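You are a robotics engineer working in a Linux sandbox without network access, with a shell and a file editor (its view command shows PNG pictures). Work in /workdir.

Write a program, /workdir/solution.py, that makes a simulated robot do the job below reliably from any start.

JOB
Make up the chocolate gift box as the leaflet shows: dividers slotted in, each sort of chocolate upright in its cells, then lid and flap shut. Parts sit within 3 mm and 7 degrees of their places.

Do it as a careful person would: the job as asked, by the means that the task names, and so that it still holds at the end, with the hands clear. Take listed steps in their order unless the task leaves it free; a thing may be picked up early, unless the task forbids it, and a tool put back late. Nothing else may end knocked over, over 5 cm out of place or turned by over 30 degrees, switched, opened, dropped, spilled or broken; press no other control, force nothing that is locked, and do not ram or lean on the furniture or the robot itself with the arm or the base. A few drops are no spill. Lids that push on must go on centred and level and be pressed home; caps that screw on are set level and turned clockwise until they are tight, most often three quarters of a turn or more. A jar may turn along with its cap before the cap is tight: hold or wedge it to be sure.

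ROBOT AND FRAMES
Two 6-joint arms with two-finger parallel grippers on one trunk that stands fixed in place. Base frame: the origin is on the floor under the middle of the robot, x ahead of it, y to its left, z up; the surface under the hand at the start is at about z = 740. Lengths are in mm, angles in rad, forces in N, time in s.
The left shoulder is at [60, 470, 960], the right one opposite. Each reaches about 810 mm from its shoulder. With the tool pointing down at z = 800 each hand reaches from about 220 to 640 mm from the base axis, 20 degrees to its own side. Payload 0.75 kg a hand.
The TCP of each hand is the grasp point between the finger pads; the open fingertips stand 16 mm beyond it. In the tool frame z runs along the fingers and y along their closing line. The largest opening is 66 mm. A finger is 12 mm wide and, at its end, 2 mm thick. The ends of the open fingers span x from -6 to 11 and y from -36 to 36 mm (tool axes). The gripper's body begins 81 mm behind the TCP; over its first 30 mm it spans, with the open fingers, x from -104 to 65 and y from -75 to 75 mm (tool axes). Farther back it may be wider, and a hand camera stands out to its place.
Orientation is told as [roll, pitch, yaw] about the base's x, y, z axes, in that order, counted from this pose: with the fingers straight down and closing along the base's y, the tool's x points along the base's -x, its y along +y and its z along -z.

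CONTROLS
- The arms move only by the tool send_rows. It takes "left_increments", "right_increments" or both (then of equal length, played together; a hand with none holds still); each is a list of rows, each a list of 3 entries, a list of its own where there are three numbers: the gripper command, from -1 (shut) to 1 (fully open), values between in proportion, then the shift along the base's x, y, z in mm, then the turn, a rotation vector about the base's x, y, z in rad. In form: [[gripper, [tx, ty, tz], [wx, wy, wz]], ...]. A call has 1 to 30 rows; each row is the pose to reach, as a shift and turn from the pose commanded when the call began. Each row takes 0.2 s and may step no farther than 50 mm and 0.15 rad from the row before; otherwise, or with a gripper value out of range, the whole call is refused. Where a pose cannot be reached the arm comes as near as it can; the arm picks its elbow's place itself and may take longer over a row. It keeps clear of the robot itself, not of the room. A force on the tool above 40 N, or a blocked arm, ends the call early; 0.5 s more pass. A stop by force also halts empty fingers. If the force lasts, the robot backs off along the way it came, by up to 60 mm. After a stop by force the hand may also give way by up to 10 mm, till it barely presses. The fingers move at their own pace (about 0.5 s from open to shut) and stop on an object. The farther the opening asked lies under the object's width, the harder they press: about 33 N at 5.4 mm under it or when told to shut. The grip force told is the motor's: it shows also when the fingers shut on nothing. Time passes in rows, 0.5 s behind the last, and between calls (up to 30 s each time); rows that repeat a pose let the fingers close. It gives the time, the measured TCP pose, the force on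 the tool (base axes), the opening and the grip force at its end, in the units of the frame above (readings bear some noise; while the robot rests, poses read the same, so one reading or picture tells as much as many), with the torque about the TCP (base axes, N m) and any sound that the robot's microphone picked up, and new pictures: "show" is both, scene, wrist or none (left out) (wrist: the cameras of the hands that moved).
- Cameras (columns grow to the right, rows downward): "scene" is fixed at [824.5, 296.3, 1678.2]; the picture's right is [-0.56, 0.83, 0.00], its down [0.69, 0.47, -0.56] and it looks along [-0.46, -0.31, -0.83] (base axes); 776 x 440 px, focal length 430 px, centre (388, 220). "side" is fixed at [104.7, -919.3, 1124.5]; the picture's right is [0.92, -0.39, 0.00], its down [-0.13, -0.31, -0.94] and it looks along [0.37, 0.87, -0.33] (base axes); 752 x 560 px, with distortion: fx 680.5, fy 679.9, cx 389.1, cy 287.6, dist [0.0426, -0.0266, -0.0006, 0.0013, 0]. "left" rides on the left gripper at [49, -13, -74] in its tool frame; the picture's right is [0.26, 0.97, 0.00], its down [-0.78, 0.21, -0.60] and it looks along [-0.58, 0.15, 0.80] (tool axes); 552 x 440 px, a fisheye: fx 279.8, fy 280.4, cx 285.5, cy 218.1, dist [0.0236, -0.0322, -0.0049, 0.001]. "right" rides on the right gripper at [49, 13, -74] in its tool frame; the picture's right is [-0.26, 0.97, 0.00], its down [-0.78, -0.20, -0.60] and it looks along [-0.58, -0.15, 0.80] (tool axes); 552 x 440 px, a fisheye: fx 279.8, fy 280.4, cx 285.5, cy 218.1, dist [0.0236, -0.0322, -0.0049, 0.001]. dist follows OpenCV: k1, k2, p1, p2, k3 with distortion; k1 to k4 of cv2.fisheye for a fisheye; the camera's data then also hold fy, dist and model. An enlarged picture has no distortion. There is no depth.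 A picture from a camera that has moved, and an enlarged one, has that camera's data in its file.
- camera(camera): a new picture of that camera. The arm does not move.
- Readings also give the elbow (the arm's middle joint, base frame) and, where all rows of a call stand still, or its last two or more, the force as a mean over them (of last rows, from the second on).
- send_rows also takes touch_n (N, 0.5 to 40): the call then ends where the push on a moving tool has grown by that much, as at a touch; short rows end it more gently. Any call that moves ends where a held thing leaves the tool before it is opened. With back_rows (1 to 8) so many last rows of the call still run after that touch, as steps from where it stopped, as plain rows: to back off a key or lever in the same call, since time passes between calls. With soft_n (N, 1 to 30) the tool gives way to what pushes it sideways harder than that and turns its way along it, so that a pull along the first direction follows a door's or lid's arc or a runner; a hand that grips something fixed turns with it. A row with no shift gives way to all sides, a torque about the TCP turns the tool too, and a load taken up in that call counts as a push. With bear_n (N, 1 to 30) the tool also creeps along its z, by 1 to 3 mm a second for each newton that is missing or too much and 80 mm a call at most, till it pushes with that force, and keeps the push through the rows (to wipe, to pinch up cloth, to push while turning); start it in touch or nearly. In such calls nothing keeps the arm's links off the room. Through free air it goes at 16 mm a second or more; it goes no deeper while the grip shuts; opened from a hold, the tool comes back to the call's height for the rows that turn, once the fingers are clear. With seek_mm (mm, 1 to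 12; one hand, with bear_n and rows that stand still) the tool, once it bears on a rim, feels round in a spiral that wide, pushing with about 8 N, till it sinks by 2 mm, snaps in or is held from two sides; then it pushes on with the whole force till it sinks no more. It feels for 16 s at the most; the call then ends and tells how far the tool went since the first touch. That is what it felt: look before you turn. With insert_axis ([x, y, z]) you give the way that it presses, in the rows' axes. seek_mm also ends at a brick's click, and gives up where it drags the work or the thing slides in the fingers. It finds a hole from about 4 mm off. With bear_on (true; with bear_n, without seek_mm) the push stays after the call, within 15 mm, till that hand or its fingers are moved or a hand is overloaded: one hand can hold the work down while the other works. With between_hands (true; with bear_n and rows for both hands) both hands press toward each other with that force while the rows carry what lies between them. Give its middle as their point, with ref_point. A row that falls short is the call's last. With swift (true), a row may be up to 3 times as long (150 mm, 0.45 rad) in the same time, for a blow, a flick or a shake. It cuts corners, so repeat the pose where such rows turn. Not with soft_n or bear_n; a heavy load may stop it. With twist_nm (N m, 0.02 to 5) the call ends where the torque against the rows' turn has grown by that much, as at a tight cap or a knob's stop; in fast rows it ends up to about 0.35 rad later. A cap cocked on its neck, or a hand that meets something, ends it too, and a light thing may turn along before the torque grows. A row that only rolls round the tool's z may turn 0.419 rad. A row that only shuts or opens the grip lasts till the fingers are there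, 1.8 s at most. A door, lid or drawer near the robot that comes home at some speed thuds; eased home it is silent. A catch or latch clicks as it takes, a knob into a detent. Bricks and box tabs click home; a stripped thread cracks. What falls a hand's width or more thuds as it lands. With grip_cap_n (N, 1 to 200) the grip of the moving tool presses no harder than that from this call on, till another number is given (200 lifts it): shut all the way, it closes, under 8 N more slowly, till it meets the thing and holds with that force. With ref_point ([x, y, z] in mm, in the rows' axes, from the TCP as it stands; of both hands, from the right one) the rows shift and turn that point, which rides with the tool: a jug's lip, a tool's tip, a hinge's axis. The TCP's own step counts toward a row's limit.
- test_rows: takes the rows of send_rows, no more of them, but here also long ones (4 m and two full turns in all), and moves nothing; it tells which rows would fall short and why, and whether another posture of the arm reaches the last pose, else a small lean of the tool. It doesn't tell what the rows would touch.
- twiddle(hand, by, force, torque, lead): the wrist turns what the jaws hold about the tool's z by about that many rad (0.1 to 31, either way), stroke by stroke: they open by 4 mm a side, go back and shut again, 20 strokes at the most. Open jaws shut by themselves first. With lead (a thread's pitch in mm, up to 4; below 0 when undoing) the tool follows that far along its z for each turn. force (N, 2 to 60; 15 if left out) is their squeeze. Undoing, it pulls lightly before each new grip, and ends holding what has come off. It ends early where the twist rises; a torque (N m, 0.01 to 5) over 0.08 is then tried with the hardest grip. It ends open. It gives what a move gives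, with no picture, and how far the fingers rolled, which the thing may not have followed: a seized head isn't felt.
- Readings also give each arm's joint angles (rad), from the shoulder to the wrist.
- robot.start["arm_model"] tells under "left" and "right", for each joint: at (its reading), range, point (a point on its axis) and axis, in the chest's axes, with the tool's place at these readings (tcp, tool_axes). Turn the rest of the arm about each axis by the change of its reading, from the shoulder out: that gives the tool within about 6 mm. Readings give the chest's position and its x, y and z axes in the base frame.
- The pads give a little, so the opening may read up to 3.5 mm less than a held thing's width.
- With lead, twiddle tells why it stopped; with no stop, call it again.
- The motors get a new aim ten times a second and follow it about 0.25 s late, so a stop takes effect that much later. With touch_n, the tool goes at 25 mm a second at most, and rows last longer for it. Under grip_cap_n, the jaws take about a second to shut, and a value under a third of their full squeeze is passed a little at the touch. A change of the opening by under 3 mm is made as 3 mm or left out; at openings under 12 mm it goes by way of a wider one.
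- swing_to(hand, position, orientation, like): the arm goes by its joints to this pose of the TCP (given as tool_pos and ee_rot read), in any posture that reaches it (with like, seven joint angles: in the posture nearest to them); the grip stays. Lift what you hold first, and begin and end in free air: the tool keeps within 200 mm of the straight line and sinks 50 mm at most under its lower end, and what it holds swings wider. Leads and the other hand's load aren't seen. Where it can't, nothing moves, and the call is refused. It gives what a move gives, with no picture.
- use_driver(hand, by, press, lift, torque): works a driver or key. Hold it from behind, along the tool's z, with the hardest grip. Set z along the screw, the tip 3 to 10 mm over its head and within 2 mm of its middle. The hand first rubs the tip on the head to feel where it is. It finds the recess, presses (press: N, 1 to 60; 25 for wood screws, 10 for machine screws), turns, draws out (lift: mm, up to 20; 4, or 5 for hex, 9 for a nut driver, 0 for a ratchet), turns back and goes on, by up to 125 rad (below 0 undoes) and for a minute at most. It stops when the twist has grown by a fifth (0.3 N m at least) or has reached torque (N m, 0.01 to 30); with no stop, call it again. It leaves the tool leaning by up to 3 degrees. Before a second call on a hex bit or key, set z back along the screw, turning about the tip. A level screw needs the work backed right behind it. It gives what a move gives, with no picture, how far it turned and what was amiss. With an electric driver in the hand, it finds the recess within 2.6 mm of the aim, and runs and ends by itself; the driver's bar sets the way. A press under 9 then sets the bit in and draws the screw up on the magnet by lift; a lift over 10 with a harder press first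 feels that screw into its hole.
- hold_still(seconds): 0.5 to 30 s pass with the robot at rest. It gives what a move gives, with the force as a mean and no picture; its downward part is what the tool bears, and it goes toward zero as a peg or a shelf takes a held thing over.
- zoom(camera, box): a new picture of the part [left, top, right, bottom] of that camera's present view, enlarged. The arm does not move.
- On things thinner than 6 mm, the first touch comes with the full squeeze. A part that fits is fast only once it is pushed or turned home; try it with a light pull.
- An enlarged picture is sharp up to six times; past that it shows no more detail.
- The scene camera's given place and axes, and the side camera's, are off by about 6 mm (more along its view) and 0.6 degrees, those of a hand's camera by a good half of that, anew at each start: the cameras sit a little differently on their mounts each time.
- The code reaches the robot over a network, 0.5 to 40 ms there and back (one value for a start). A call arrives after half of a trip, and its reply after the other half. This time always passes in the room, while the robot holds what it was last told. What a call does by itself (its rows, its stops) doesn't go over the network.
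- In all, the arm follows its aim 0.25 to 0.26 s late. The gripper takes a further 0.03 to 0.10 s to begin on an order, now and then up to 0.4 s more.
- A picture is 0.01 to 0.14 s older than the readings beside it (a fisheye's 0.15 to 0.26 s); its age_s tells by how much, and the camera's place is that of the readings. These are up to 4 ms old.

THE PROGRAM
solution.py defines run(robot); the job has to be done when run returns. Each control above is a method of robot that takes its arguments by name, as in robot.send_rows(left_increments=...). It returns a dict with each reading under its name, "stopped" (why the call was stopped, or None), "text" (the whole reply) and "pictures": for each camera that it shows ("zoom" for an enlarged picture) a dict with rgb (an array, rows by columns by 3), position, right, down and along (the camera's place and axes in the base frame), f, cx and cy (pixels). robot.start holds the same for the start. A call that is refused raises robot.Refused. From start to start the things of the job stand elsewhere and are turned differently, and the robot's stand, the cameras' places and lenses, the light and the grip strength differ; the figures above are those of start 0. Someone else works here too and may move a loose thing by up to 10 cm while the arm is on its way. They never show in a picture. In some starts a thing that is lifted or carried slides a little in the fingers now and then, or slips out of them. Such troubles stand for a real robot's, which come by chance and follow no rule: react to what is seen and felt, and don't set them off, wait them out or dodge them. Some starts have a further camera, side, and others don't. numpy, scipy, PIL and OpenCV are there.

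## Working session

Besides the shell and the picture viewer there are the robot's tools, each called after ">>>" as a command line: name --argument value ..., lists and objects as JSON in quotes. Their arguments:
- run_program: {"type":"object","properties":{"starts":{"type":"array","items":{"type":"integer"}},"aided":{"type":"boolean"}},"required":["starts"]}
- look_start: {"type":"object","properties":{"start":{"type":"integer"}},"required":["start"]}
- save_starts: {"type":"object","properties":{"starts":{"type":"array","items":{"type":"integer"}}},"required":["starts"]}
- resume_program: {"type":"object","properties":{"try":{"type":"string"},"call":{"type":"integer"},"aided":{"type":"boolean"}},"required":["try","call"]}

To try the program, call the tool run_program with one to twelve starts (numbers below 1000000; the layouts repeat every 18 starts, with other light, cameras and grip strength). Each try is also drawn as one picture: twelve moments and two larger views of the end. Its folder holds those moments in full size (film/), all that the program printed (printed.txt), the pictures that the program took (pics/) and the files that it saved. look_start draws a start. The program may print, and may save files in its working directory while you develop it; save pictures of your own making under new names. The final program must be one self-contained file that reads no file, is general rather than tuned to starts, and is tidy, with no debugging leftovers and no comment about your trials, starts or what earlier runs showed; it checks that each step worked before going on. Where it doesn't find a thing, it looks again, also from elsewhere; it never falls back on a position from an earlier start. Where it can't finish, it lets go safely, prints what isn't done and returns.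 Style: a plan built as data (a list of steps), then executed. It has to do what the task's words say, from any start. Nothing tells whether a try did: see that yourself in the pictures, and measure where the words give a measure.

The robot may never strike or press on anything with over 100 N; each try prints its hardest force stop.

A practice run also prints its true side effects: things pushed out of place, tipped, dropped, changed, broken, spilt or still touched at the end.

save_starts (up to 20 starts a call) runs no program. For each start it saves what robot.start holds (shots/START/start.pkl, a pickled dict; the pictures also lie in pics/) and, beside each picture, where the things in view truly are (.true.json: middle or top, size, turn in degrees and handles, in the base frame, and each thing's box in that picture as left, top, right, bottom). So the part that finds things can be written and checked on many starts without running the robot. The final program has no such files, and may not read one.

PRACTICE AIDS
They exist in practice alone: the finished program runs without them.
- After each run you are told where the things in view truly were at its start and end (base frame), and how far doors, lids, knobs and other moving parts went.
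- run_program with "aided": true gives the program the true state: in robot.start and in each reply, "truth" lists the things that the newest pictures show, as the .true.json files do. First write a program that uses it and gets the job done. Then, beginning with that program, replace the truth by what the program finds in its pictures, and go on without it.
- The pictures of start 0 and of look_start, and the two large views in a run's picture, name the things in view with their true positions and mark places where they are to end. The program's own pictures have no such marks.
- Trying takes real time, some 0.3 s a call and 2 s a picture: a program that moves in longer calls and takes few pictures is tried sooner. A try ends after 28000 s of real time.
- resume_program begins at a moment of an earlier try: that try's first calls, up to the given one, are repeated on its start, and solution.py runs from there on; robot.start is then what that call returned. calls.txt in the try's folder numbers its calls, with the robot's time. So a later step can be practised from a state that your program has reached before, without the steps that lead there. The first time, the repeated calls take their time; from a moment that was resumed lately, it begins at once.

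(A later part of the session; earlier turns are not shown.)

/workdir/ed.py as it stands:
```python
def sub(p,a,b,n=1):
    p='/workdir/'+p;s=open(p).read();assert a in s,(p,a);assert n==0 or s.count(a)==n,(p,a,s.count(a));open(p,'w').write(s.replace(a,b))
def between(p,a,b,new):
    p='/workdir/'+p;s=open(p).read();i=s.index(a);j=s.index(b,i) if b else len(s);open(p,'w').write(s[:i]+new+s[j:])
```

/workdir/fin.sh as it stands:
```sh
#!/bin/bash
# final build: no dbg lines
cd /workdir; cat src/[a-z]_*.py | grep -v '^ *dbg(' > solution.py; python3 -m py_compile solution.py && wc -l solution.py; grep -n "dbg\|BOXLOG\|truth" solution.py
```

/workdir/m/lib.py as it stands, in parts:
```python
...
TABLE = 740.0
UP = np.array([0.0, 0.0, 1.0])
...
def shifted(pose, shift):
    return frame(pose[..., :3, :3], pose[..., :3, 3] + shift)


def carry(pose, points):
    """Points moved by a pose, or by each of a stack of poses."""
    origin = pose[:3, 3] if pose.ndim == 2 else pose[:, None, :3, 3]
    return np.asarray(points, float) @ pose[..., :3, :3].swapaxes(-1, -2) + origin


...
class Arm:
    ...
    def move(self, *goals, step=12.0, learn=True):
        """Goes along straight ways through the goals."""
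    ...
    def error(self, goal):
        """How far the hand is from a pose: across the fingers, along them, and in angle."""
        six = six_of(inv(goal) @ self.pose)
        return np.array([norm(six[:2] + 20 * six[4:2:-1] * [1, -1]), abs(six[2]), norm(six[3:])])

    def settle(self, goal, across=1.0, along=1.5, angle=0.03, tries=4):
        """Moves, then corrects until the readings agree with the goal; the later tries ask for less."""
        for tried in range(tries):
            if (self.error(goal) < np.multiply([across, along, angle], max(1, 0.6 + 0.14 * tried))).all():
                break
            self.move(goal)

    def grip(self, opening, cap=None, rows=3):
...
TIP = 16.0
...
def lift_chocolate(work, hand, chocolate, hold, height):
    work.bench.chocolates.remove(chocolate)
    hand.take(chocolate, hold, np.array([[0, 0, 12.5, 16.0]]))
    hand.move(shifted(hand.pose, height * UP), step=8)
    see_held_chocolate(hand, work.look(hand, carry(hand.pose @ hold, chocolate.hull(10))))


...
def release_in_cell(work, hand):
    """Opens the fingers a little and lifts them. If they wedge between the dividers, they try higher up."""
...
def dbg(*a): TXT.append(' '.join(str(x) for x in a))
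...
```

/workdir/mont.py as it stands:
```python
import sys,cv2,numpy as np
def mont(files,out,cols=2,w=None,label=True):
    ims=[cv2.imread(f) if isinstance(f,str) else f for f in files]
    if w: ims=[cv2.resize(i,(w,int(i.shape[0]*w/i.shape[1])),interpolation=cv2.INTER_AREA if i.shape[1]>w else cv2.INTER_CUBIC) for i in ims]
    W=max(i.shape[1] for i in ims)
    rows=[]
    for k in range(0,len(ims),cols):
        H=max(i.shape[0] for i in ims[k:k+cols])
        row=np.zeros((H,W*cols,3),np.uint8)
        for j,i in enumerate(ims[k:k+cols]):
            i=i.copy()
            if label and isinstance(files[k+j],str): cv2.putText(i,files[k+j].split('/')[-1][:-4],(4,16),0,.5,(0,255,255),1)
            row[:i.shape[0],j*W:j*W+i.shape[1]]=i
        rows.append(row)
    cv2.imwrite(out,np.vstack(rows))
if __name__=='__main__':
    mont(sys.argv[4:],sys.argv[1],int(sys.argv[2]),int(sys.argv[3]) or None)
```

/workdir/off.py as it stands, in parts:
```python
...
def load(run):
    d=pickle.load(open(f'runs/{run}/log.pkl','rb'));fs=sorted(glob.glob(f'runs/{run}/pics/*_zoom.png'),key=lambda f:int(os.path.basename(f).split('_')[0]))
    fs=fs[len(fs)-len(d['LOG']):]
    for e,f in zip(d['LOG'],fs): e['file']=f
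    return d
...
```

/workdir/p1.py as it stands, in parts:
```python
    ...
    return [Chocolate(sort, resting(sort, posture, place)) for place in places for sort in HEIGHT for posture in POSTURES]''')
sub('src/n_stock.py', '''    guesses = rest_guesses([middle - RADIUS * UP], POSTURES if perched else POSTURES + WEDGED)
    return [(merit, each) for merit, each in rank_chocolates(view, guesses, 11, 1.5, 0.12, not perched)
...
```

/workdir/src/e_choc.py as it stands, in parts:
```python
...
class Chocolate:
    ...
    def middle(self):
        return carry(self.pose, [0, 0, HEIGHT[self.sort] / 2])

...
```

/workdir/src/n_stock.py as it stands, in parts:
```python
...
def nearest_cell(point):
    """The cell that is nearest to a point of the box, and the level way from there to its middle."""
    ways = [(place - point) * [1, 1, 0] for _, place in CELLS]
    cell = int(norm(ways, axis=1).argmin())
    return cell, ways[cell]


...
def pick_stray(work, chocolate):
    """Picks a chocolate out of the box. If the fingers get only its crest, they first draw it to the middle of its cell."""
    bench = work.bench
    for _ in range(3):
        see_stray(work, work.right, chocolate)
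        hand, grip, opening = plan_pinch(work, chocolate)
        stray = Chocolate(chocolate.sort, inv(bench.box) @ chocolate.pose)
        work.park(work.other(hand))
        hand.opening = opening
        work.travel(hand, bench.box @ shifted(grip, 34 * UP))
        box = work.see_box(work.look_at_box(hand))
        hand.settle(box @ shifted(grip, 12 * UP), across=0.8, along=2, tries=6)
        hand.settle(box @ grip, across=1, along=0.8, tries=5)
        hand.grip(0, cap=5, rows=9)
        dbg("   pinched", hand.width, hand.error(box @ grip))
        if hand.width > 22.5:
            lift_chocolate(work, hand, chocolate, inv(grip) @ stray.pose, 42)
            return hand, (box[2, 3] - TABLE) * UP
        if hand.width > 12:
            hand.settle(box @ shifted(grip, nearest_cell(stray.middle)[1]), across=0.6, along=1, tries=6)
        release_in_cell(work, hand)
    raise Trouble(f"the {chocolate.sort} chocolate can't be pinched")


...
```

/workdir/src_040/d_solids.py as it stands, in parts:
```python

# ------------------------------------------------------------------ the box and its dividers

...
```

```bash
cd /workdir && grep -v "^      \(settle\|grip\)" runs/046_start61/dbg.txt | grep -v "^   placed" | cut -c1-230 | head -120
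```

```text
!! Trouble('no loose chocolate is in sight') ['pack_chocolate'] call 459 pic 0
   strays nut[-68.  24.  41.]83 foil[-63. -36.  19.]3 foil[ 64. -45.  21.]92 foil[-17.  36.  18.]92 star[ 2. 48. 40.]8 star[ 30. -21.  40.]1 star[-19. -48.  19.]92 foil[-59.  40.  18.]167 star[-19.  -8.  38.]167
   stray star [ 30.5 -20.7  40.1] [ 0. -0.  1.] [('star', [360.0, -22.0, 778.0], 0)]
   pinch 1.2 right [0. 0. 0.] [ 0.  0. -1.] 0.0 39
   pinched 25.2 [1. 0. 0.]
   hold [0.9 0.  0.6] [0.8 0.3] 0.99 1
   spot right [ 400. -260.  755.] [ 0. -0.  1.]
   stray star [ 0.9 47.9 41.4] [ 0. -0.  1.] [('star', [370.0, 51.0, 779.0], 9)]
   pinch 1.3 left [0. 0. 0.] [ 0.  0. -1.] 0.0 39
   pinched 25.8 [0.2 0.4 0. ]
   hold [-1.  -0.2  0.3] [-0.2  3.6] 0.95 1
   hold [-1.   0.2 -1.3] [3.6 9.8] 0.81 1
   cell [ 0.3 -0.4  7.7 -0.1  0.2  0. ] 25.8 yaw -60
   stray nut [-68.6  23.4  42.3] [-0.5  0.8  0.2] [('nut ', [297.0, 65.0, 780.0], 79)]
   pinch 1.3 left [0. 0. 0.] [ 0.  0. -1.] 0.0 39
   pinched 26.0 [0.6 0.3 0. ]
   hold [ 0.5 -0.   0.5] [77.9 78. ] 1.0 1
   spot left [277.4 210.3 753.5] [0.3 1.  0. ]
   stray foil [-64.  -35.3  19.8] [-0.1 -0.   1. ] [('foil', [271.0, 12.0, 757.0], 0)]
   pinch 5.9 left [0. 0. 7.] [ 0.  0. -1.] 0.0 39
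   pinched 24.7 [1.5 0.1 0. ]
!! Trouble('the left arm stopped: stopped in row 4 (left hand): the held thing left the tool; the commanded pose is now the measured one') ['pack_chocolate', 'pick_stray', 'lift_chocolate', 'move', 'follow', 'follow', 'play'] call
   strays foil[ 63. -46.  21.]87 foil[-64. -35.  18.]4 foil[-18.  36.  19.]92 nut[-12. -36.  18.]79 star[-16.  -6.  37.]171
== choc5 call 637 pic 47 t 1332.7 real 371 cpu 63
!! Trouble("the star chocolate isn't where it was") ['pack_chocolate', 'pick_stray', 'see_stray'] call 641 pic 48
   strays foil[-64. -35.  20.]2 foil[-17.  35.  19.]93 foil[ 64. -45.  21.]91 star[-15.  -5.  32.]165 star[-15. -39.  40.]173
   stray nut [-15.1 -39.7  16.8] [ 0.2 -0.1 -1. ] []
   pinch 9.9 right [0. 0. 9.] [ 0.  0. -1.] 0.2 39
   pinched 18.9 [0.6 3.6 0. ]
   stray nut [-13.2 -37.9  18.6] [-1.   0.  -0.1] []
   pinch 6.5 right [0. 0. 3.] [ 0.   0.4 -0.9] 1.0 31
   pinched 27.9 [6.9 4.3 0. ]
!! Trouble('the chocolate is not in the hand') ['pack_chocolate', 'pick_stray', 'lift_chocolate', 'see_held_chocolate'] call 720 pic 69
   strays foil[-18.  35.  19.]91 foil[ 63. -46.  22.]89 foil[-66. -35.  18.]4 star[-20. -42.  18.]94 star[-24.  -8.  19.]172
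   stray foil [-66.4 -34.7  20.8] [-0. -0.  1.] [('foil', [248.0, 8.0, 757.0], 0)]
   pinch 4.8 left [0. 0. 3.] [ 0.  0. -1.] 0.0 34
   pinched 28.6 [1.1 0.4 0. ]
   hold [ 0.5 -1.5  1. ] [2.7 4.4] 0.92 1
!! Trouble("the box isn't where it was") ['pack_chocolate', 'set_in_cell', 'see_box'] call 778 pic 89
   strays foil[-23.  35.  20.]88 foil[ 54. -45.  19.]88 foil[-62. -39.  20.]89 star[-25. -39.  20.]90 star[-16.  -2.  19.]178
!! Trouble("the foil chocolate isn't where it was") ['pack_chocolate', 'pick_stray', 'see_stray'] call 829 pic 108
   strays foil[-61. -39.  20.]90 foil[-22.  36.  20.]86 star[-24. -38.  19.]96 star[ 53. -33.  44.]87 nut[16. 33. 39.]86
   stray foil [ 55.2 -44.2  20.3] [ 0. -1. -0.] [('foil', [405.0, 20.0, 757.0], 90)]
   pinch 4.5 left [0. 0. 0.] [ 0.  0. -1.] 0.0 34
   pinched 28.2 [1.2 0.  0. ]
   hold [-1.   0.3  5.7] [-90.3 -73.8] 0.71 5
   spot left [321.7 423.  744.6] [-0.2 -0.3  0.9]
!! Trouble("the nut chocolate isn't where it was") ['pack_chocolate', 'pick_stray', 'see_stray'] call 892 pic 128
   strays foil[-24.  40.  20.]90 foil[-61. -38.  20.]90 star[-16. -41.  17.]90
!! Trouble("the star chocolate isn't where it was") ['pack_chocolate', 'pick_stray', 'see_stray'] call 934 pic 145
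```

```bash
cd /workdir && grep "^   placed 8 " runs/046_start61/dbg.txt | cut -c1-200; cat off.py | head -60; python3 - <<'EOF'
import pickle
d=pickle.load(open('/workdir/runs/046_start61/log.pkl','rb'))
for l in d['LOG']:
    if l['stack'][2] in('see_stray','look_into_box'): print(l['n'],l['hand'],l['stack'][2],end='; ')
EOF
```

```text
   placed 8 star [4.1 5.8] 0.36 -0.89 [('foil', [271.0, 12.0, 757.0], 0)]
   placed 8 star [5.9 6.2] 0.33 -0.81 [('foil', [271.0, 14.0, 757.0], 0)]
   placed 8 star [0.4 1. ] 0.27 -0.89 [('foil', [271.0, 14.0, 757.0], 0)]
   placed 8 star [6.9 6.4] 0.37 -0.79 [('foil', [248.0, 8.0, 757.0], 0)]
   placed 8 star [-7.8  4.4] 0.62 -0.88 [('foil', [294.0, -18.0, 757.0], 90)]
   placed 8 star [-1. -1.] 0.51 -0.89 [('foil', [294.0, -18.0, 757.0], 90)]
   placed 8 star [-0.7  2.9] 0.62 -0.9 [('foil', [320.0, -14.0, 758.0], 90)]
# offline helpers: load library + logs
import glob,pickle,os,sys
os.system('cat src/[a-y]_*.py dev.py > m/lib.py')
exec(compile(open('m/lib.py').read(),'m/lib.py','exec'),globals())
if 'Job' not in globals(): Job=Worker
from mont import mont
def load(run):
    d=pickle.load(open(f'runs/{run}/log.pkl','rb'));fs=sorted(glob.glob(f'runs/{run}/pics/*_zoom.png'),key=lambda f:int(os.path.basename(f).split('_')[0]))
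    fs=fs[len(fs)-len(d['LOG']):]
    for e,f in zip(d['LOG'],fs): e['file']=f
    return d
class FakeRobot:
    def __init__(s,e): s.e=e;s.start={};s.last={}
    def zoom(s,**k): return dict(pictures=dict(zoom=dict(s.e['pic'],rgb=cv2.imread(s.e['file'])[...,::-1])))
def at(e):
    w=restore(e['state'],FakeRobot(e));h=getattr(w,e['hand']);return w,h
Hand.look=_look
def view_of(e,**attrs):
    w,h=at(e);h.__dict__.update(attrs);return w,h,w.look(h,np.array([[400,0,740.],[420,20,740]]))
def bgr(v): return np.ascontiguousarray(v.rgb[...,::-1].clip(0,255).astype(np.uint8))
def dots(im,px,col,r=1):
    for p in px: cv2.circle(im,tuple(int(x) for x in np.clip(p*8,-1e5,1e5)),int(r*8),col,-1,cv2.LINE_AA,3)
def tints(d):
    out={}
    for e in d['LOG']:
        if 'calibrate' in e['stack'] and e['hand'] not in out:
            w,h,v=view_of(e,tint=np.zeros(2));h.find_tint(v);out[e['hand']]=h.tint
    return out
def draw_choc(im,v,c,col=(0,255,0),T=None):
    P=inv(v.pose)@c.pose
    for colour,corners in layers(c.sort,P):
        cv2.polylines(im,[cv2.convexHull((v.pixel(carry(P,corners))*16).astype(np.int32))],True,col,1,cv2.LINE_AA,4)
def crop(im,px,r,size=300):
    M=np.array([[size/2/r,0,size/2-px[0]*size/2/r],[0,size/2/r,size/2-px[1]*size/2/r]]);return cv2.warpAffine(im,M,(size,size),flags=cv2.INTER_LINEAR)
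def draw_edges(im,found,poses):
    for e,p in zip(found,poses):
        if len(e.points)==0: continue
        m=abs(e.misses(p));dots(im,e.pixels[m<1.2],(0,255,0));dots(im,e.pixels[m>=1.2],(0,0,255))
def draw_solid(im,v,model,pose,col=(255,0,255)):
    P=carry(inv(v.pose)@pose,model.points);dots(im,v.pixel(P[P[:,2]>10]),col,.8)
def zoomed(v,c,size=600,span=48,edges=True,col=(0,255,0),gain=1):
    k=size/(span*v.focal/norm(c.middle-v.pose[:3,3]));m=v.spot(c.middle)
    im=crop((bgr(v)/255.)**(1/gain)*255,m,size/2/k,size).astype(np.uint8);P=inv(v.pose)@c.pose
    for colour,corners in layers(c.sort,P):
        cv2.polylines(im,[cv2.convexHull((((v.pixel(carry(P,corners))-m)*k+size/2)*16).astype(np.int32))],True,col,1,cv2.LINE_AA,4)
    if edges:
        e=chocolate_edges(v,c.sort,P,4);ms=abs(e.misses(P))<1.2
        dots(im,(e.pixels[ms]-m)*k+size/2,(255,255,0),1.2);dots(im,(e.pixels[~ms]-m)*k+size/2,(255,0,255),1.2)
    return im
def grid(ims,cols,f='v/a.png'):
    ims=ims+[ims[0]*0]*(-len(ims)%cols);cv2.imwrite(f,np.vstack([np.hstack(ims[k:k+cols]) for k in range(0,len(ims),cols)]))
def label(im,t): cv2.putText(im,t,(4,14),0,.45,(0,255,255),1,cv2.LINE_AA);return im
0 right look_into_box; 16 right see_stray; 19 right see_stray; 26 right see_stray; 29 right see_stray; 31 right look_into_box; 47 right see_stray; 48 right look_into_box; 64 right see_stray; 66 right see_stray; 69 right look_into_box; 85 right see_stray; 89 right look_into_box; 91 right look_into_box; 107 right see_stray; 108 right look_into_box; 124 right see_stray; 127 right see_stray; 128 right look_into_box; 144 right see_stray; 
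```

```bash
cd /workdir && python3 - <<'EOF'
from ed import *
sub('src/n_stock.py', '''        hand.grip(0, cap=5, rows=9)
        dbg("   pinched", hand.width, hand.error(box @ grip))
        if hand.width > 22.5:
            lift_chocolate(work, hand, chocolate, inv(grip) @ stray.pose, 42)
            return hand, (box[2, 3] - TABLE) * UP
        if hand.width > 12:
            hand.settle(box @ shifted(grip, nearest_cell(stray.middle)[1]), across=0.6, along=1, tries=6)
        release_in_cell(work, hand)
''', '''        if hand.error(box @ grip)[:2].max() > 3:
            hand.move(shifted(hand.pose, 30 * UP), step=8, learn=False)
            continue
        hand.grip(0, cap=5, rows=9)
        dbg("   pinched", hand.width, hand.error(box @ grip))
        by_crest = carry(grip, TIP * UP)[2] > stray.middle[2] + 6 and abs(grip[:3, 1] @ stray.axis) < 0.5
        if hand.width > 20 and not by_crest:
            lift_chocolate(work, hand, chocolate, inv(grip) @ stray.pose, 42)
            return hand, (box[2, 3] - TABLE) * UP
        if hand.width > 12:
            hand.settle(box @ shifted(grip, nearest_cell(stray.middle)[1]), across=0.6, along=1, tries=6)
        release_in_cell(work, hand)
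''')
EOF
./fin.sh
```

```text
2447 solution.py
```

>>> run_program --starts '[217,224,301,302,303,304]'

```text
start 217: the program ran to its end; ended at 1879 s after 827 calls; force stops 0; side effects: none; picture: runs/047_start217/film.png
truly, at the start (base frame, mm): chocolate gift box middle [395.0, 68.0, 757.0], turned 39.0 degrees; long divider middle [489.0, 336.0, 766.0], turned -87.0 degrees; long divider middle [447.0, 334.0, 766.0], turned -87.0 degrees; short divider middle [405.0, 331.0, 766.0], turned -87.0 degrees; short divider middle [363.0, 329.0, 766.0], turned -87.0 degrees; short divider middle [321.0, 326.0, 766.0], turned -87.0 degrees; foiled chocolate middle [469.0, -172.0, 768.0], turned -134.0 degrees; star chocolate middle [291.0, -282.0, 767.0], turned -54.0 degrees; nut chocolate middle [250.0, -331.0, 752.0], turned -154.0 degrees; star chocolate middle [324.0, -105.0, 767.0], turned -47.0 degrees; nut chocolate middle [436.0, -376.0, 753.0], turned 179.0 degrees; foiled chocolate middle [388.0, -277.0, 768.0], turned -32.0 degrees; foiled chocolate middle [294.0, -334.0, 768.0], turned -4.0 degrees; nut chocolate middle [443.0, -249.0, 767.0], turned -56.0 degrees; star chocolate middle [509.0, -328.0, 767.0], turned 39.0 degrees; nut chocolate middle [266.0, -160.0, 753.0], turned 89.0 degrees
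truly, at the end (base frame, mm): chocolate gift box middle [323.0, 70.0, 757.0], turned -29.0 degrees; long divider middle [314.0, 52.0, 755.0], turned -29.0 degrees; long divider middle [333.0, 87.0, 755.0], turned -29.0 degrees; short divider middle [288.0, 89.0, 755.0], turned 61.0 degrees; short divider middle [323.0, 70.0, 755.0], turned 61.0 degrees; short divider middle [359.0, 50.0, 755.0], turned 61.0 degrees; foiled chocolate middle [358.0, 4.0, 757.0], turned 58.0 degrees; star chocolate middle [398.0, 77.0, 756.0], turned -115.0 degrees; nut chocolate middle [269.0, 99.0, 756.0], turned 160.0 degrees; star chocolate middle [325.0, 117.0, 756.0], turned 43.0 degrees; nut chocolate middle [377.0, 40.0, 756.0], turned -122.0 degrees; foiled chocolate middle [305.0, 80.0, 757.0], turned 11.0 degrees; foiled chocolate middle [342.0, 59.0, 757.0], turned -96.0 degrees; nut chocolate middle [361.0, 96.0, 756.0], turned 18.0 degrees; star chocolate middle [250.0, 62.0, 756.0], turned 56.0 degrees; nut chocolate middle [286.0, 42.0, 756.0], turned 142.0 degrees
pack chocolate 3: the right arm stopped: stopped in row 11 (right hand): the held thing left the tool; the commanded pose is now the measured one
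pack chocolate 8: the star chocolate isn't where it was
pack chocolate 9: the right arm stopped: stopped in row 7 (right hand): the held thing left the tool; the commanded pose is now the measured one
pack chocolate 10: the right arm stopped: stopped in row 8 (right hand): the held thing left the tool; the commanded pose is now the measured one
The box is made up and shut.

start 224: the program ran to its end; ended at 1169 s after 610 calls; force stops 0; side effects: none; picture: runs/047_start224/film.png
truly, at the start (base frame, mm): chocolate gift box middle [402.0, 124.0, 757.0], turned 48.0 degrees; long divider middle [529.0, 446.0, 766.0], turned -84.0 degrees; long divider middle [487.0, 441.0, 766.0], turned -84.0 degrees; short divider middle [445.0, 437.0, 766.0], turned -84.0 degrees; short divider middle [403.0, 433.0, 766.0], turned -84.0 degrees; short divider middle [362.0, 429.0, 766.0], turned -84.0 degrees; foiled chocolate middle [508.0, -94.0, 768.0], turned -161.0 degrees; star chocolate middle [531.0, -261.0, 767.0], turned -179.0 degrees; nut chocolate middle [576.0, -263.0, 752.0], turned 145.0 degrees; star chocolate middle [475.0, -348.0, 753.0], turned 175.0 degrees; nut chocolate middle [558.0, -77.0, 767.0], turned 38.0 degrees; foiled chocolate middle [320.0, -257.0, 753.0], turned -32.0 degrees; foiled chocolate middle [587.0, -210.0, 753.0], turned 63.0 degrees; nut chocolate middle [548.0, -148.0, 767.0], turned -82.0 degrees; star chocolate middle [468.0, -234.0, 767.0], turned 12.0 degrees; nut chocolate middle [403.0, -7.0, 753.0], turned 7.0 degrees
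truly, at the end (base frame, mm): chocolate gift box middle [339.0, 100.0, 757.0], turned -32.0 degrees; long divider middle [328.0, 82.0, 755.0], turned -32.0 degrees; long divider middle [349.0, 117.0, 755.0], turned -32.0 degrees; short divider middle [304.0, 121.0, 755.0], turned -121.0 degrees; short divider middle [339.0, 99.0, 755.0], turned -122.0 degrees; short divider middle [373.0, 78.0, 755.0], turned -122.0 degrees; foiled chocolate middle [322.0, 111.0, 757.0], turned -162.0 degrees; star chocolate middle [266.0, 98.0, 756.0], turned -121.0 degrees; nut chocolate middle [301.0, 76.0, 756.0], turned -125.0 degrees; star chocolate middle [335.0, 55.0, 756.0], turned -168.0 degrees; nut chocolate middle [378.0, 125.0, 756.0], turned 53.0 degrees; foiled chocolate middle [356.0, 88.0, 757.0], turned -153.0 degrees; foiled chocolate middle [370.0, 33.0, 757.0], turned 63.0 degrees; nut chocolate middle [286.0, 132.0, 756.0], turned -52.0 degrees; star chocolate middle [413.0, 103.0, 756.0], turned -4.0 degrees; nut chocolate middle [391.0, 67.0, 756.0], turned -41.0 degrees
The box is made up and shut.

start 301: the program ran to its end; ended at 1287 s after 646 calls; force stops 0; side effects: none; picture: runs/047_start301/film.png
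truly, at the start (base frame, mm): chocolate gift box middle [368.0, 20.0, 757.0], turned -40.0 degrees; long divider middle [494.0, 324.0, 766.0], turned -84.0 degrees; long divider middle [452.0, 320.0, 766.0], turned -84.0 degrees; short divider middle [410.0, 315.0, 766.0], turned -84.0 degrees; short divider middle [368.0, 311.0, 766.0], turned -84.0 degrees; short divider middle [327.0, 307.0, 766.0], turned -84.0 degrees; foiled chocolate middle [400.0, -239.0, 768.0], turned -90.0 degrees; star chocolate middle [272.0, -287.0, 752.0], turned -108.0 degrees; nut chocolate middle [350.0, -396.0, 767.0], turned -146.0 degrees; star chocolate middle [299.0, -198.0, 767.0], turned -169.0 degrees; nut chocolate middle [464.0, -177.0, 767.0], turned -90.0 degrees; foiled chocolate middle [538.0, -363.0, 753.0], turned -89.0 degrees; foiled chocolate middle [453.0, -377.0, 768.0], turned -163.0 degrees; nut chocolate middle [382.0, -295.0, 767.0], turned -98.0 degrees; star chocolate middle [262.0, -364.0, 753.0], turned -99.0 degrees; nut chocolate middle [538.0, -232.0, 753.0], turned -90.0 degrees
truly, at the end (base frame, mm): chocolate gift box middle [355.0, 29.0, 757.0], turned -27.0 degrees; long divider middle [346.0, 11.0, 755.0], turned -27.0 degrees; long divider middle [364.0, 47.0, 755.0], turned -27.0 degrees; short divider middle [319.0, 47.0, 755.0], turned -117.0 degrees; short divider middle [355.0, 29.0, 755.0], turned 63.0 degrees; short divider middle [391.0, 11.0, 755.0], turned 63.0 degrees; foiled chocolate middle [336.0, 38.0, 757.0], turned 3.0 degrees; star chocolate middle [282.0, 21.0, 756.0], turned 89.0 degrees; nut chocolate middle [410.0, 1.0, 756.0], turned -145.0 degrees; star chocolate middle [356.0, 75.0, 756.0], turned 103.0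 degrees; nut chocolate middle [391.0, 56.0, 756.0], turned -132.0 degrees; foiled chocolate middle [392.0, -34.0, 757.0], turned 78.0 degrees; foiled chocolate middle [373.0, 21.0, 757.0], turned -71.0 degrees; nut chocolate middle [300.0, 56.0, 756.0], turned -96.0 degrees; star chocolate middle [354.0, -17.0, 756.0], turned 169.0 degrees; nut chocolate middle [318.0, 1.0, 756.0], turned -119.0 degrees
The box is made up and shut.

start 302: the program ran to its end; ended at 1736 s after 779 calls; force stops 0; side effects: none; picture: runs/047_start302/film.png
truly, at the start (base frame, mm): chocolate gift box middle [423.0, 37.0, 757.0], turned -113.0 degrees; long divider middle [541.0, 303.0, 766.0], turned -94.0 degrees; long divider middle [499.0, 306.0, 766.0], turned -94.0 degrees; short divider middle [457.0, 309.0, 766.0], turned -94.0 degrees; short divider middle [415.0, 312.0, 766.0], turned -94.0 degrees; short divider middle [373.0, 315.0, 766.0], turned -94.0 degrees; foiled chocolate middle [412.0, -253.0, 768.0], turned -12.0 degrees; star chocolate middle [400.0, -345.0, 767.0], turned 149.0 degrees; nut chocolate middle [293.0, -301.0, 752.0], turned 165.0 degrees; star chocolate middle [391.0, -149.0, 767.0], turned -146.0 degrees; nut chocolate middle [518.0, -165.0, 767.0], turned -38.0 degrees; foiled chocolate middle [443.0, -398.0, 768.0], turned 88.0 degrees; foiled chocolate middle [590.0, -358.0, 753.0], turned 75.0 degrees; nut chocolate middle [459.0, -297.0, 767.0], turned -107.0 degrees; star chocolate middle [292.0, -402.0, 753.0], turned 96.0 degrees; nut chocolate middle [341.0, -115.0, 753.0], turned 4.0 degrees
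truly, at the end (base frame, mm): chocolate gift box middle [351.0, 29.0, 757.0], turned -30.0 degrees; long divider middle [341.0, 12.0, 755.0], turned -30.0 degrees; long divider middle [362.0, 47.0, 755.0], turned -30.0 degrees; short divider middle [316.0, 50.0, 755.0], turned -120.0 degrees; short divider middle [352.0, 29.0, 755.0], turned -120.0 degrees; short divider middle [387.0, 9.0, 755.0], turned 60.0 degrees; foiled chocolate middle [319.0, 96.0, 757.0], turned 33.0 degrees; star chocolate middle [278.0, 23.0, 756.0], turned -121.0 degrees; nut chocolate middle [298.0, 60.0, 756.0], turned 90.0 degrees; star chocolate middle [353.0, 75.0, 756.0], turned 20.0 degrees; nut chocolate middle [389.0, 56.0, 756.0], turned 8.0 degrees; foiled chocolate middle [334.0, 39.0, 757.0], turned 89.0 degrees; foiled chocolate middle [369.0, 20.0, 757.0], turned -30.0 degrees; nut chocolate middle [406.0, 0.0, 756.0], turned -16.0 degrees; star chocolate middle [348.0, -17.0, 756.0], turned -101.0 degrees; nut chocolate middle [314.0, 4.0, 756.0], turned -120.0 degrees
pack chocolate 2: the chocolate is not in the hand
pack chocolate 5: the right arm stopped: stopped in row 8 (right hand): the held thing left the tool; the commanded pose is now the measured one
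pack chocolate 11: the right arm stopped: stopped in row 6 (right hand): the held thing left the tool; the commanded pose is now the measured one
pack chocolate 11: the right arm stopped: stopped in row 11 (right hand): the held thing left the tool; the commanded pose is now the measured one
The box is made up and shut.

start 303: the program ran to its end; ended at 1334 s after 665 calls; force stops 0; side effects: none; picture: runs/047_start303/film.png
truly, at the start (base frame, mm): chocolate gift box middle [398.0, 46.0, 757.0], turned -166.0 degrees; long divider middle [485.0, 337.0, 766.0], turned -91.0 degrees; long divider middle [443.0, 337.0, 766.0], turned -91.0 degrees; short divider middle [401.0, 338.0, 766.0], turned -91.0 degrees; short divider middle [359.0, 338.0, 766.0], turned -91.0 degrees; short divider middle [317.0, 339.0, 766.0], turned -91.0 degrees; foiled chocolate middle [380.0, -390.0, 753.0], turned -178.0 degrees; star chocolate middle [458.0, -232.0, 767.0], turned 12.0 degrees; nut chocolate middle [407.0, -309.0, 767.0], turned -127.0 degrees; star chocolate middle [336.0, -127.0, 767.0], turned -90.0 degrees; nut chocolate middle [388.0, -182.0, 767.0], turned 57.0 degrees; foiled chocolate middle [272.0, -361.0, 753.0], turned 172.0 degrees; foiled chocolate middle [507.0, -320.0, 768.0], turned -20.0 degrees; nut chocolate middle [540.0, -249.0, 752.0], turned -1.0 degrees; star chocolate middle [325.0, -221.0, 767.0], turned 53.0 degrees; nut chocolate middle [427.0, -32.0, 752.0], turned -87.0 degrees
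truly, at the end (base frame, mm): chocolate gift box middle [328.0, 42.0, 757.0], turned -31.0 degrees; long divider middle [317.0, 24.0, 755.0], turned -31.0 degrees; long divider middle [339.0, 59.0, 755.0], turned -31.0 degrees; short divider middle [294.0, 63.0, 755.0], turned -121.0 degrees; short divider middle [328.0, 41.0, 755.0], turned 59.0 degrees; short divider middle [362.0, 20.0, 755.0], turned 59.0 degrees; foiled chocolate middle [345.0, 31.0, 757.0], turned 111.0 degrees; star chocolate middle [254.0, 38.0, 756.0], turned 13.0 degrees; nut chocolate middle [380.0, 11.0, 756.0], turned -126.0 degrees; star chocolate middle [332.0, 86.0, 756.0], turned 15.0 degrees; nut chocolate middle [367.0, 65.0, 756.0], turned 28.0 degrees; foiled chocolate middle [310.0, 53.0, 757.0], turned 38.0 degrees; foiled chocolate middle [297.0, 108.0, 757.0], turned -20.0 degrees; nut chocolate middle [276.0, 74.0, 756.0], turned 89.0 degrees; star chocolate middle [401.0, 44.0, 756.0], turned 53.0 degrees; nut chocolate middle [288.0, 17.0, 756.0], turned -153.0 degrees
The box is made up and shut.

start 304: the program ran to its end; ended at 1488 s after 741 calls; force stops 0; side effects: none; picture: runs/047_start304/film.png
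truly, at the start (base frame, mm): chocolate gift box middle [394.0, 142.0, 757.0], turned 110.0 degrees; long divider middle [537.0, 427.0, 766.0], turned -81.0 degrees; long divider middle [495.0, 421.0, 766.0], turned -81.0 degrees; short divider middle [454.0, 414.0, 766.0], turned -81.0 degrees; short divider middle [412.0, 408.0, 766.0], turned -81.0 degrees; short divider middle [371.0, 401.0, 766.0], turned -81.0 degrees; foiled chocolate middle [470.0, -132.0, 768.0], turned -94.0 degrees; star chocolate middle [604.0, -186.0, 753.0], turned -85.0 degrees; nut chocolate middle [526.0, -260.0, 767.0], turned 20.0 degrees; star chocolate middle [344.0, -69.0, 767.0], turned -137.0 degrees; nut chocolate middle [390.0, 10.0, 753.0], turned 2.0 degrees; foiled chocolate middle [464.0, -214.0, 768.0], turned -143.0 degrees; foiled chocolate middle [576.0, -261.0, 753.0], turned -5.0 degrees; nut chocolate middle [383.0, -302.0, 767.0], turned -73.0 degrees; star chocolate middle [311.0, -344.0, 753.0], turned -34.0 degrees; nut chocolate middle [563.0, -20.0, 753.0], turned 3.0 degrees
truly, at the end (base frame, mm): chocolate gift box middle [336.0, 119.0, 757.0], turned -49.0 degrees; long divider middle [321.0, 106.0, 755.0], turned -49.0 degrees; long divider middle [351.0, 132.0, 755.0], turned -49.0 degrees; short divider middle [309.0, 149.0, 755.0], turned -139.0 degrees; short divider middle [336.0, 119.0, 755.0], turned -139.0 degrees; short divider middle [363.0, 88.0, 755.0], turned 41.0 degrees; foiled chocolate middle [325.0, 192.0, 757.0], turned -128.0 degrees; star chocolate middle [266.0, 139.0, 756.0], turned 16.0 degrees; nut chocolate middle [381.0, 131.0, 756.0], turned 32.0 degrees; star chocolate middle [354.0, 162.0, 756.0], turned -66.0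 degrees; nut chocolate middle [293.0, 107.0, 756.0], turned 55.0 degrees; foiled chocolate middle [323.0, 134.0, 757.0], turned -71.0 degrees; foiled chocolate middle [349.0, 104.0, 757.0], turned 81.0 degrees; nut chocolate middle [296.0, 165.0, 756.0], turned -78.0 degrees; star chocolate middle [320.0, 78.0, 756.0], turned -15.0 degrees; nut chocolate middle [376.0, 73.0, 756.0], turned 91.0 degrees
The box is made up and shut.
```

```bash
cd /workdir && ls runs/047_start217 && ls runs/047_start217/film && cat t36.py | head -30; grep -n "^CELLS\|^SLOTS" -A4 src/d_solids.py src/e_choc.py src/j_box.py src/k_div.py | head -30
```

```text
calls.txt
film
film.png
pics
printed.txt
solution.py
00_0s.png
01_58s.png
02_98s.png
03_187s.png
04_303s.png
05_422s.png
06_672s.png
07_875s.png
08_1088s.png
09_1339s.png
10_1565s.png
11_1879s.png
# python3 t36.py RUN.. : true offsets (mean, worst) from inspection to the end
import sys,pickle,numpy as np
for run in sys.argv[1:]:
    d=pickle.load(open(f'runs/{run}/log.pkl','rb'));k=([e['n'] for e in d['LOG'] if 'inspect_box' in e['stack']] or [9999])[-1]
    for e in d['LOG'][k:]:
        T=e['truth'];b=[t for t in T if 'box' in t['name']][0];D=[t['centre'][:2] for t in T if 'divider' in t['name']];C=np.array([t['centre'][:2] for t in T if t['name'].endswith('chocolate')])
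        if len(C)<3: continue
        mid=np.mean(D+[b['centre'][:2]],0) if len(D)==5 else np.array(b['centre'][:2])
        a=np.radians(b.get('yaw',b.get('turn')));R=np.array([[np.cos(a),-np.sin(a)],[np.sin(a),np.cos(a)]]);p=(C-mid)@R;o=p-(np.round(p/41-[.5,0])+[.5,0])*41
        print(run,e['n'],e['stack'][2:4],len(D),len(C),mid.round(1),b.get('yaw',b.get('turn')),'mean',o.mean(0).round(1),'worst',np.hypot(*o.T).max().round(1))
src/d_solids.py:114:SLOTS = ([("long", flat(0, y * PITCH, FLOOR)) for y in (0.5, -0.5)]
src/d_solids.py-115-         + [("short", flat(x * PITCH, 0, FLOOR, np.pi / 2)) for x in (1, 0, -1)])
src/d_solids.py-116-# The leaflet's pattern, seen from above with the hinge at the top.
src/d_solids.py-117-PATTERN = [["foil", "star", "nut", "star"],
src/d_solids.py-118-           ["nut", "foil", "foil", "nut"],
--
src/d_solids.py:120:CELLS = [(sort, np.array([(column - 1.5) * 41, (1 - row) * 41, FLOOR]))
src/d_solids.py-121-         for row, sorts in enumerate(PATTERN) for column, sort in enumerate(sorts)]
src/d_solids.py-122-
src/d_solids.py-123-
src/d_solids.py-124-def all_edges(view, parts, reach, count=None):
```

View /workdir/runs/047_start302/film.png

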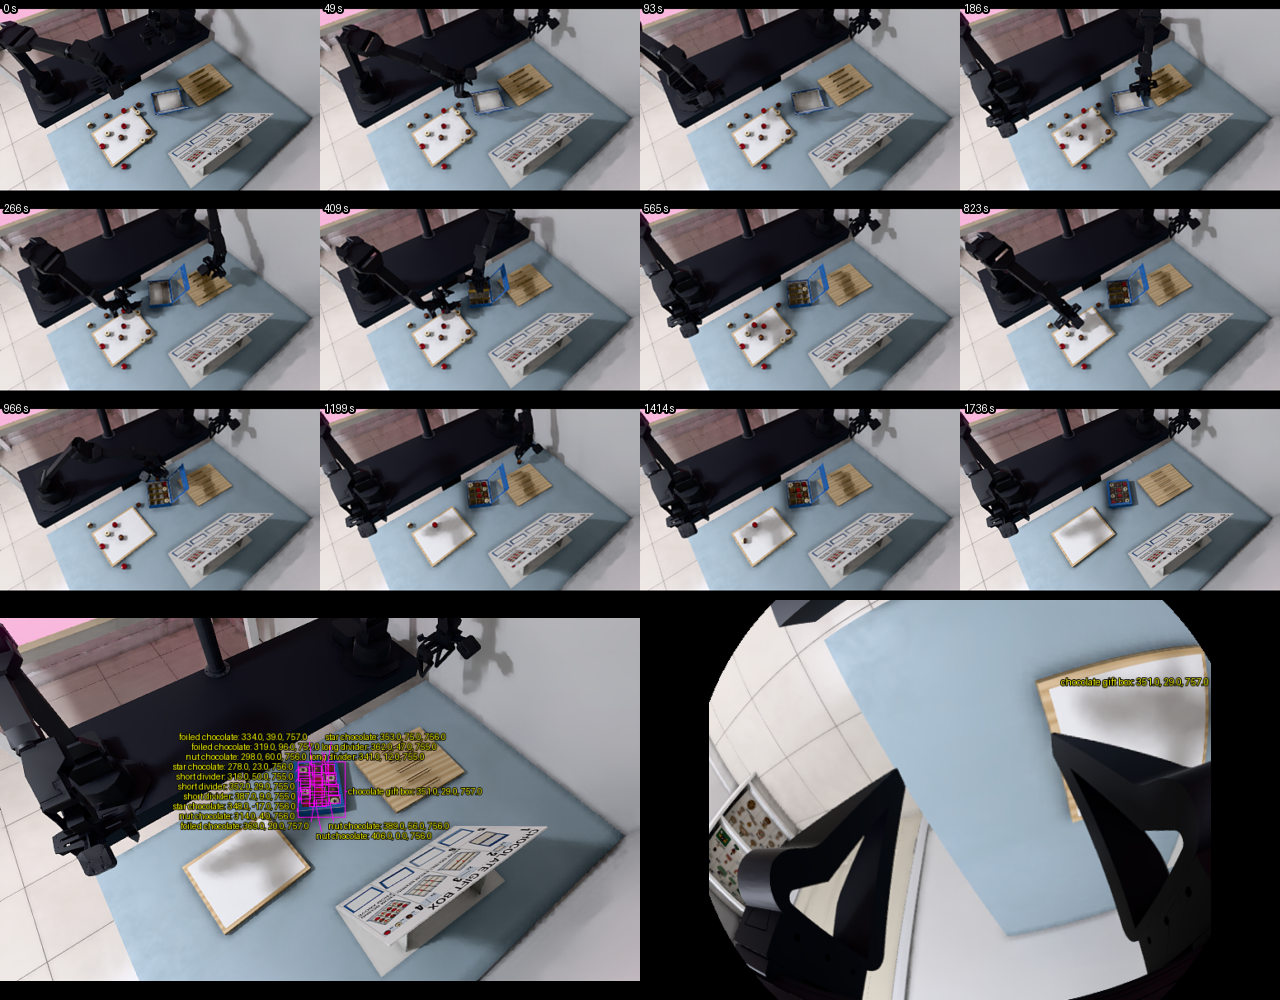

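```bash
cd /workdir && cat > meas.py <<'EOF'
# python3 meas.py <<< "name boxx boxy yaw | 5 dividers x y | 10 chocs x y" ; sorts in the truth list's order
import sys,numpy as np
PAT=[["f","s","n","s"],["n","f","f","n"],["s","n","s","f"]];ORDER="fsnsnffnsn"
D=np.array([[0,-20.5],[0,20.5],[-41,0],[0,0],[41,0]])
for line in sys.stdin:
    if not line.strip(): continue
    name,*v=line.replace('|',' ').split();v=np.array(v,float);b=v[:3];d=v[3:13].reshape(5,2);c=v[13:].reshape(-1,2)
    mid=np.vstack([d,b[:2]]).mean(0);a=np.radians(b[2]);R=np.array([[np.cos(a),-np.sin(a)],[np.sin(a),np.cos(a)]])
    p=(c-mid)@R;col=np.round(p[:,0]/41+1.5).astype(int);row=np.round(1-p[:,1]/41).astype(int)
    o=p-np.c_[(col-1.5)*41,(1-row)*41];dd=((d-mid)@R)[:,None]-D
    print(name,'sorts ok',all(PAT[r][k]==s for r,k,s in zip(row,col,ORDER)),'dividers',np.hypot(*dd.T).min(0).max().round(1),'chocs',np.sort(np.hypot(*o.T))[::-1][:4].round(1),'mean',o.mean(0).round(1))
EOF
sed -n 117,119p src/d_solids.py
python3 meas.py <<'EOF'
217 323 70 -29|314 52 333 87 288 89 323 70 359 50|358 4 398 77 269 99 325 117 377 40 305 80 342 59 361 96 250 62 286 42
224 339 100 -32|328 82 349 117 304 121 339 99 373 78|322 111 266 98 301 76 335 55 378 125 356 88 370 33 286 132 413 103 391 67
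301 355 29 -27|346 11 364 47 319 47 355 29 391 11|336 38 282 21 410 1 356 75 391 56 392 -34 373 21 300 56 354 -17 318 1
302 351 29 -30|341 12 362 47 316 50 352 29 387 9|319 96 278 23 298 60 353 75 389 56 334 39 369 20 406 0 348 -17 314 4
303 328 42 -31|317 24 339 59 294 63 328 41 362 20|345 31 254 38 380 11 332 86 367 65 310 53 297 108 276 74 401 44 288 17
304 336 119 -49|321 106 351 132 309 149 336 119 363 88|325 192 266 139 381 131 354 162 293 107 323 134 349 104 296 165 320 78 376 73
EOF
cat > ends.py <<'EOF'
# last zoom picture(s) of each run
import sys,glob,os
from mont import mont
fs=[]
for r in sys.argv[1:]:
    z=sorted(glob.glob(f'runs/{r}/pics/*_zoom.png'),key=lambda f:int(os.path.basename(f).split('_')[0]));fs.append(z[-1])
os.system(f'python3 mont.py v/a.png {min(len(fs),3 if len(fs)<=6 else 4)} {420 if len(fs)<=6 else 330} '+' '.join(fs))
EOF
python3 ends.py 047_start{217,224,301,302,303,304}; cat src/m_lid.py
```

```text
PATTERN = [["foil", "star", "nut", "star"],
           ["nut", "foil", "foil", "nut"],
           ["star", "nut", "star", "foil"]]
217 sorts ok True dividers 0.8 chocs [1.8 1.7 1.6 1.6] mean [0.2 0. ]
224 sorts ok True dividers 0.6 chocs [1.6 1.5 1.4 1.4] mean [0.1 0.8]
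301 sorts ok True dividers 0.8 chocs [1.7 1.3 0.9 0.9] mean [-0.1  0.1]
302 sorts ok True dividers 0.6 chocs [1.9 1.6 1.6 1.2] mean [-0.1  0.1]
303 sorts ok True dividers 1.2 chocs [1.4 1.3 1.3 1.3] mean [-0.1 -0.1]
304 sorts ok True dividers 0.8 chocs [2.1 1.6 1.5 1.4] mean [-0.   0.5]


# ------------------------------------------------------------------ lid and flap

STROKE_TURNS = np.array([tool_turn(yaw, lean) for yaw in np.radians(np.arange(0, 360, 15))
                         for lean in (-1.05, -0.9, -0.7, -0.5, -0.25, 0, 0.25, 0.5, 0.7, 0.9, 1.05)])
LID_BAND = solid([], [], [loop(HALF_X - 6.5, HALF_Y - 6.5, 2)[:4]], 12).points
FLAP_BAND = np.array([[x, -25, 1] for x in range(-70, 71, 10)])


def blue_share(view, pose, points):
    pixels = view.spot(carry(pose, points))
    return np.mean(np.where(view.clear(pixels), sample(view.tone, pixels) > 0.2, 0.5))


def see_lid(work, hand):
    """Looks down on the box, and notes how far lid and flap stand open."""
    bench = work.bench
    work.park(work.other(hand))
    hand.opening = OPEN
    view = work.look_down(hand, bench.box[:3, 3] + 30 * UP, 150, 290, slant=0.15)
    fits = []
    for bench.lid, bench.flap in ((0, 0), (0, FLAP_SHUT), (LID_OPEN, 0)):
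        fits.append(work.fit_box(view, bench.box, 20))
    box, share = max(fits, key=lambda each: each[1])
    if share < 0.5:
        raise Trouble("the box isn't where it was")
    angles = np.r_[0, np.linspace(0.2, LID_OPEN, 25)]
    shares = [blue_share(view, box @ lid_pose(angle), LID_BAND) for angle in angles]
    bench.box, bench.lid = levelled(box), angles[np.argmax(shares) * (shares[0] < 0.9)]
    sticks_out = max(blue_share(view, box @ flap_pose(0, angle), FLAP_BAND) for angle in (0, 0.4, 0.8))
    bench.flap = FLAP_SHUT if bench.lid == 0 and sticks_out < 0.4 else 0.0
    dbg("   lid", [round(s, 2) for _, s in fits], np.round(shares, 2)[::3] * 100, round(sticks_out, 2), bench.lid, bench.flap, bench.box[:2, 3])


def stroke_poses(turns, tips):
    """Tool poses for each of the turns (first axis) with the fingertips at each of the points."""
    return frame(np.repeat(turns[:, None], len(tips), 1), tips - TIP * turns[:, None, :, 2])


def best_stroke(work, strokes, costs, lid_angles):
    """Of strokes in the box's frame, the one where only the fingertips come near: (hand, stroke)."""
    bench, options = work.bench, []
    balls = gripper_balls(0)
    behind_tips = balls[balls[:, 2] < -10]
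    for hand in work.hands:
        cost = costs + work.rate(hand, bench.box @ strokes[:, 0], balls, ["hand"], least=4, ample=10)
        for k in np.linspace(1, strokes.shape[1] - 1, 5).astype(int):
            able = np.isfinite(cost)
            if able.any():
                poses = bench.box @ strokes[able, k]
                gap = clearance(bench.lid_blocks(lid_angles[k]), poses, behind_tips)
                cost[able] += (work.rate(hand, poses, behind_tips, ["lid", "hand"], least=3) / 2
                               + np.where(gap > 0, np.maximum(8 - gap, 0) / 4, np.inf))
        options.append((cost.min(), hand, strokes[cost.argmin()]))
    cost, hand, stroke = min(options, key=lambda option: option[0])
    if not np.isfinite(cost):
        raise Trouble("no hand can get at the lid")
    dbg("   stroke", hand.name, round(cost, 1), stroke[0, :3, 2], stroke[0, :3, 0], stroke[0, :3, 3])
    return hand, stroke


def begin_stroke(work, hand, stroke):
    """Brings the shut fingertips to the stroke's start; returns the stroke as this arm has to aim for it."""
    work.park(work.other(hand))
    hand.opening = OPEN
    box = work.see_box(work.look_down(hand, work.bench.box[:3, 3] + 30 * UP, 120, 230, slant=0.3))
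    hand.grip(0, cap=14)
    work.travel(hand, box @ stroke[0])
    hand.settle(box @ stroke[0], across=2, along=2)
    return box @ stroke


def shut_lid(work):
    """Pushes the lid over from behind; past the upright it sinks by its own weight."""
    bench = work.bench
    if len(bench.packed) < len(CELLS):
        inspect_box(work)
    for _ in range(3):
        if bench.lid == 0:
            return
        angles = np.linspace(bench.lid + 0.22, max(bench.lid - 1.4, 0.03), 16)
        strokes = np.vstack([stroke_poses(STROKE_TURNS, np.array([carry(lid_pose(angle), [x, -45, 5]) for angle in angles]))
                             for x in (-68, -35, 0, 35, 68)])
        hand, stroke = best_stroke(work, strokes, 2 * (1 + strokes[:, 0, 2, 2]), np.minimum(angles - 0.04, bench.lid))
        stroke = begin_stroke(work, hand, stroke)
        hand.move(*stroke, step=7, learn=False)
        bench.lid = angles[-1]
        hand.move(work.backed_off(hand, shifted(hand.pose, 30 * UP), 20))
        see_lid(work, hand)
    if bench.lid > 0:
        raise Trouble("the lid doesn't stay down")


def shut_flap(work):
    """Folds the flap down the front wall and presses it until its catch takes."""
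    bench = work.bench
    for press in (2, 5, 9):
        if bench.flap > 0:
            return
        tips = [carry(flap_pose(0, angle), [0, -23, 2.5 + 4.5 * max(np.sin(angle), 0)])
                for angle in np.linspace(-0.7, FLAP_SHUT, 12)]
        turns = np.array([about(2, aside) @ about(0, lean) @ about(1, cant) @ tool_turn(yaw) for aside, lean, cant, yaw in product(
            (0, -0.3, 0.3, -0.6, 0.6), (0.3, 0.45, 0.6, 0.75), (0, -0.3, 0.3, -0.6, 0.6), (-np.pi / 2, np.pi / 2))])
        strokes = np.vstack([stroke_poses(turns, np.add(tips, [x, 0, 0])) for x in (0, -25, 25, -45, 45)])
        costs = abs(strokes[:, 0, 0, 3]) / 12 + 3 * abs(strokes[:, 0, 1, 1]) + 2 * abs(strokes[:, 0, 2, 1])
        hand, stroke = best_stroke(work, strokes, costs, np.full(len(tips), np.pi / 2))
        stroke = begin_stroke(work, hand, stroke)
        inward, hand.clicked = bench.box[:3, 1], False
        hand.move(*stroke, step=6, learn=False)
        if not hand.clicked:
            hand.move(shifted(stroke[-1], press * inward), step=2, learn=False)
        dbg("   flap", press, hand.clicked)
        hand.move(shifted(stroke[-1], -14 * inward + 5 * UP), shifted(stroke[-1], -30 * inward + 55 * UP))
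        see_lid(work, hand)
        if bench.lid > 0:
            raise Trouble("the lid has come open")
    if bench.flap == 0:
        raise Trouble("the flap doesn't stay shut")
```

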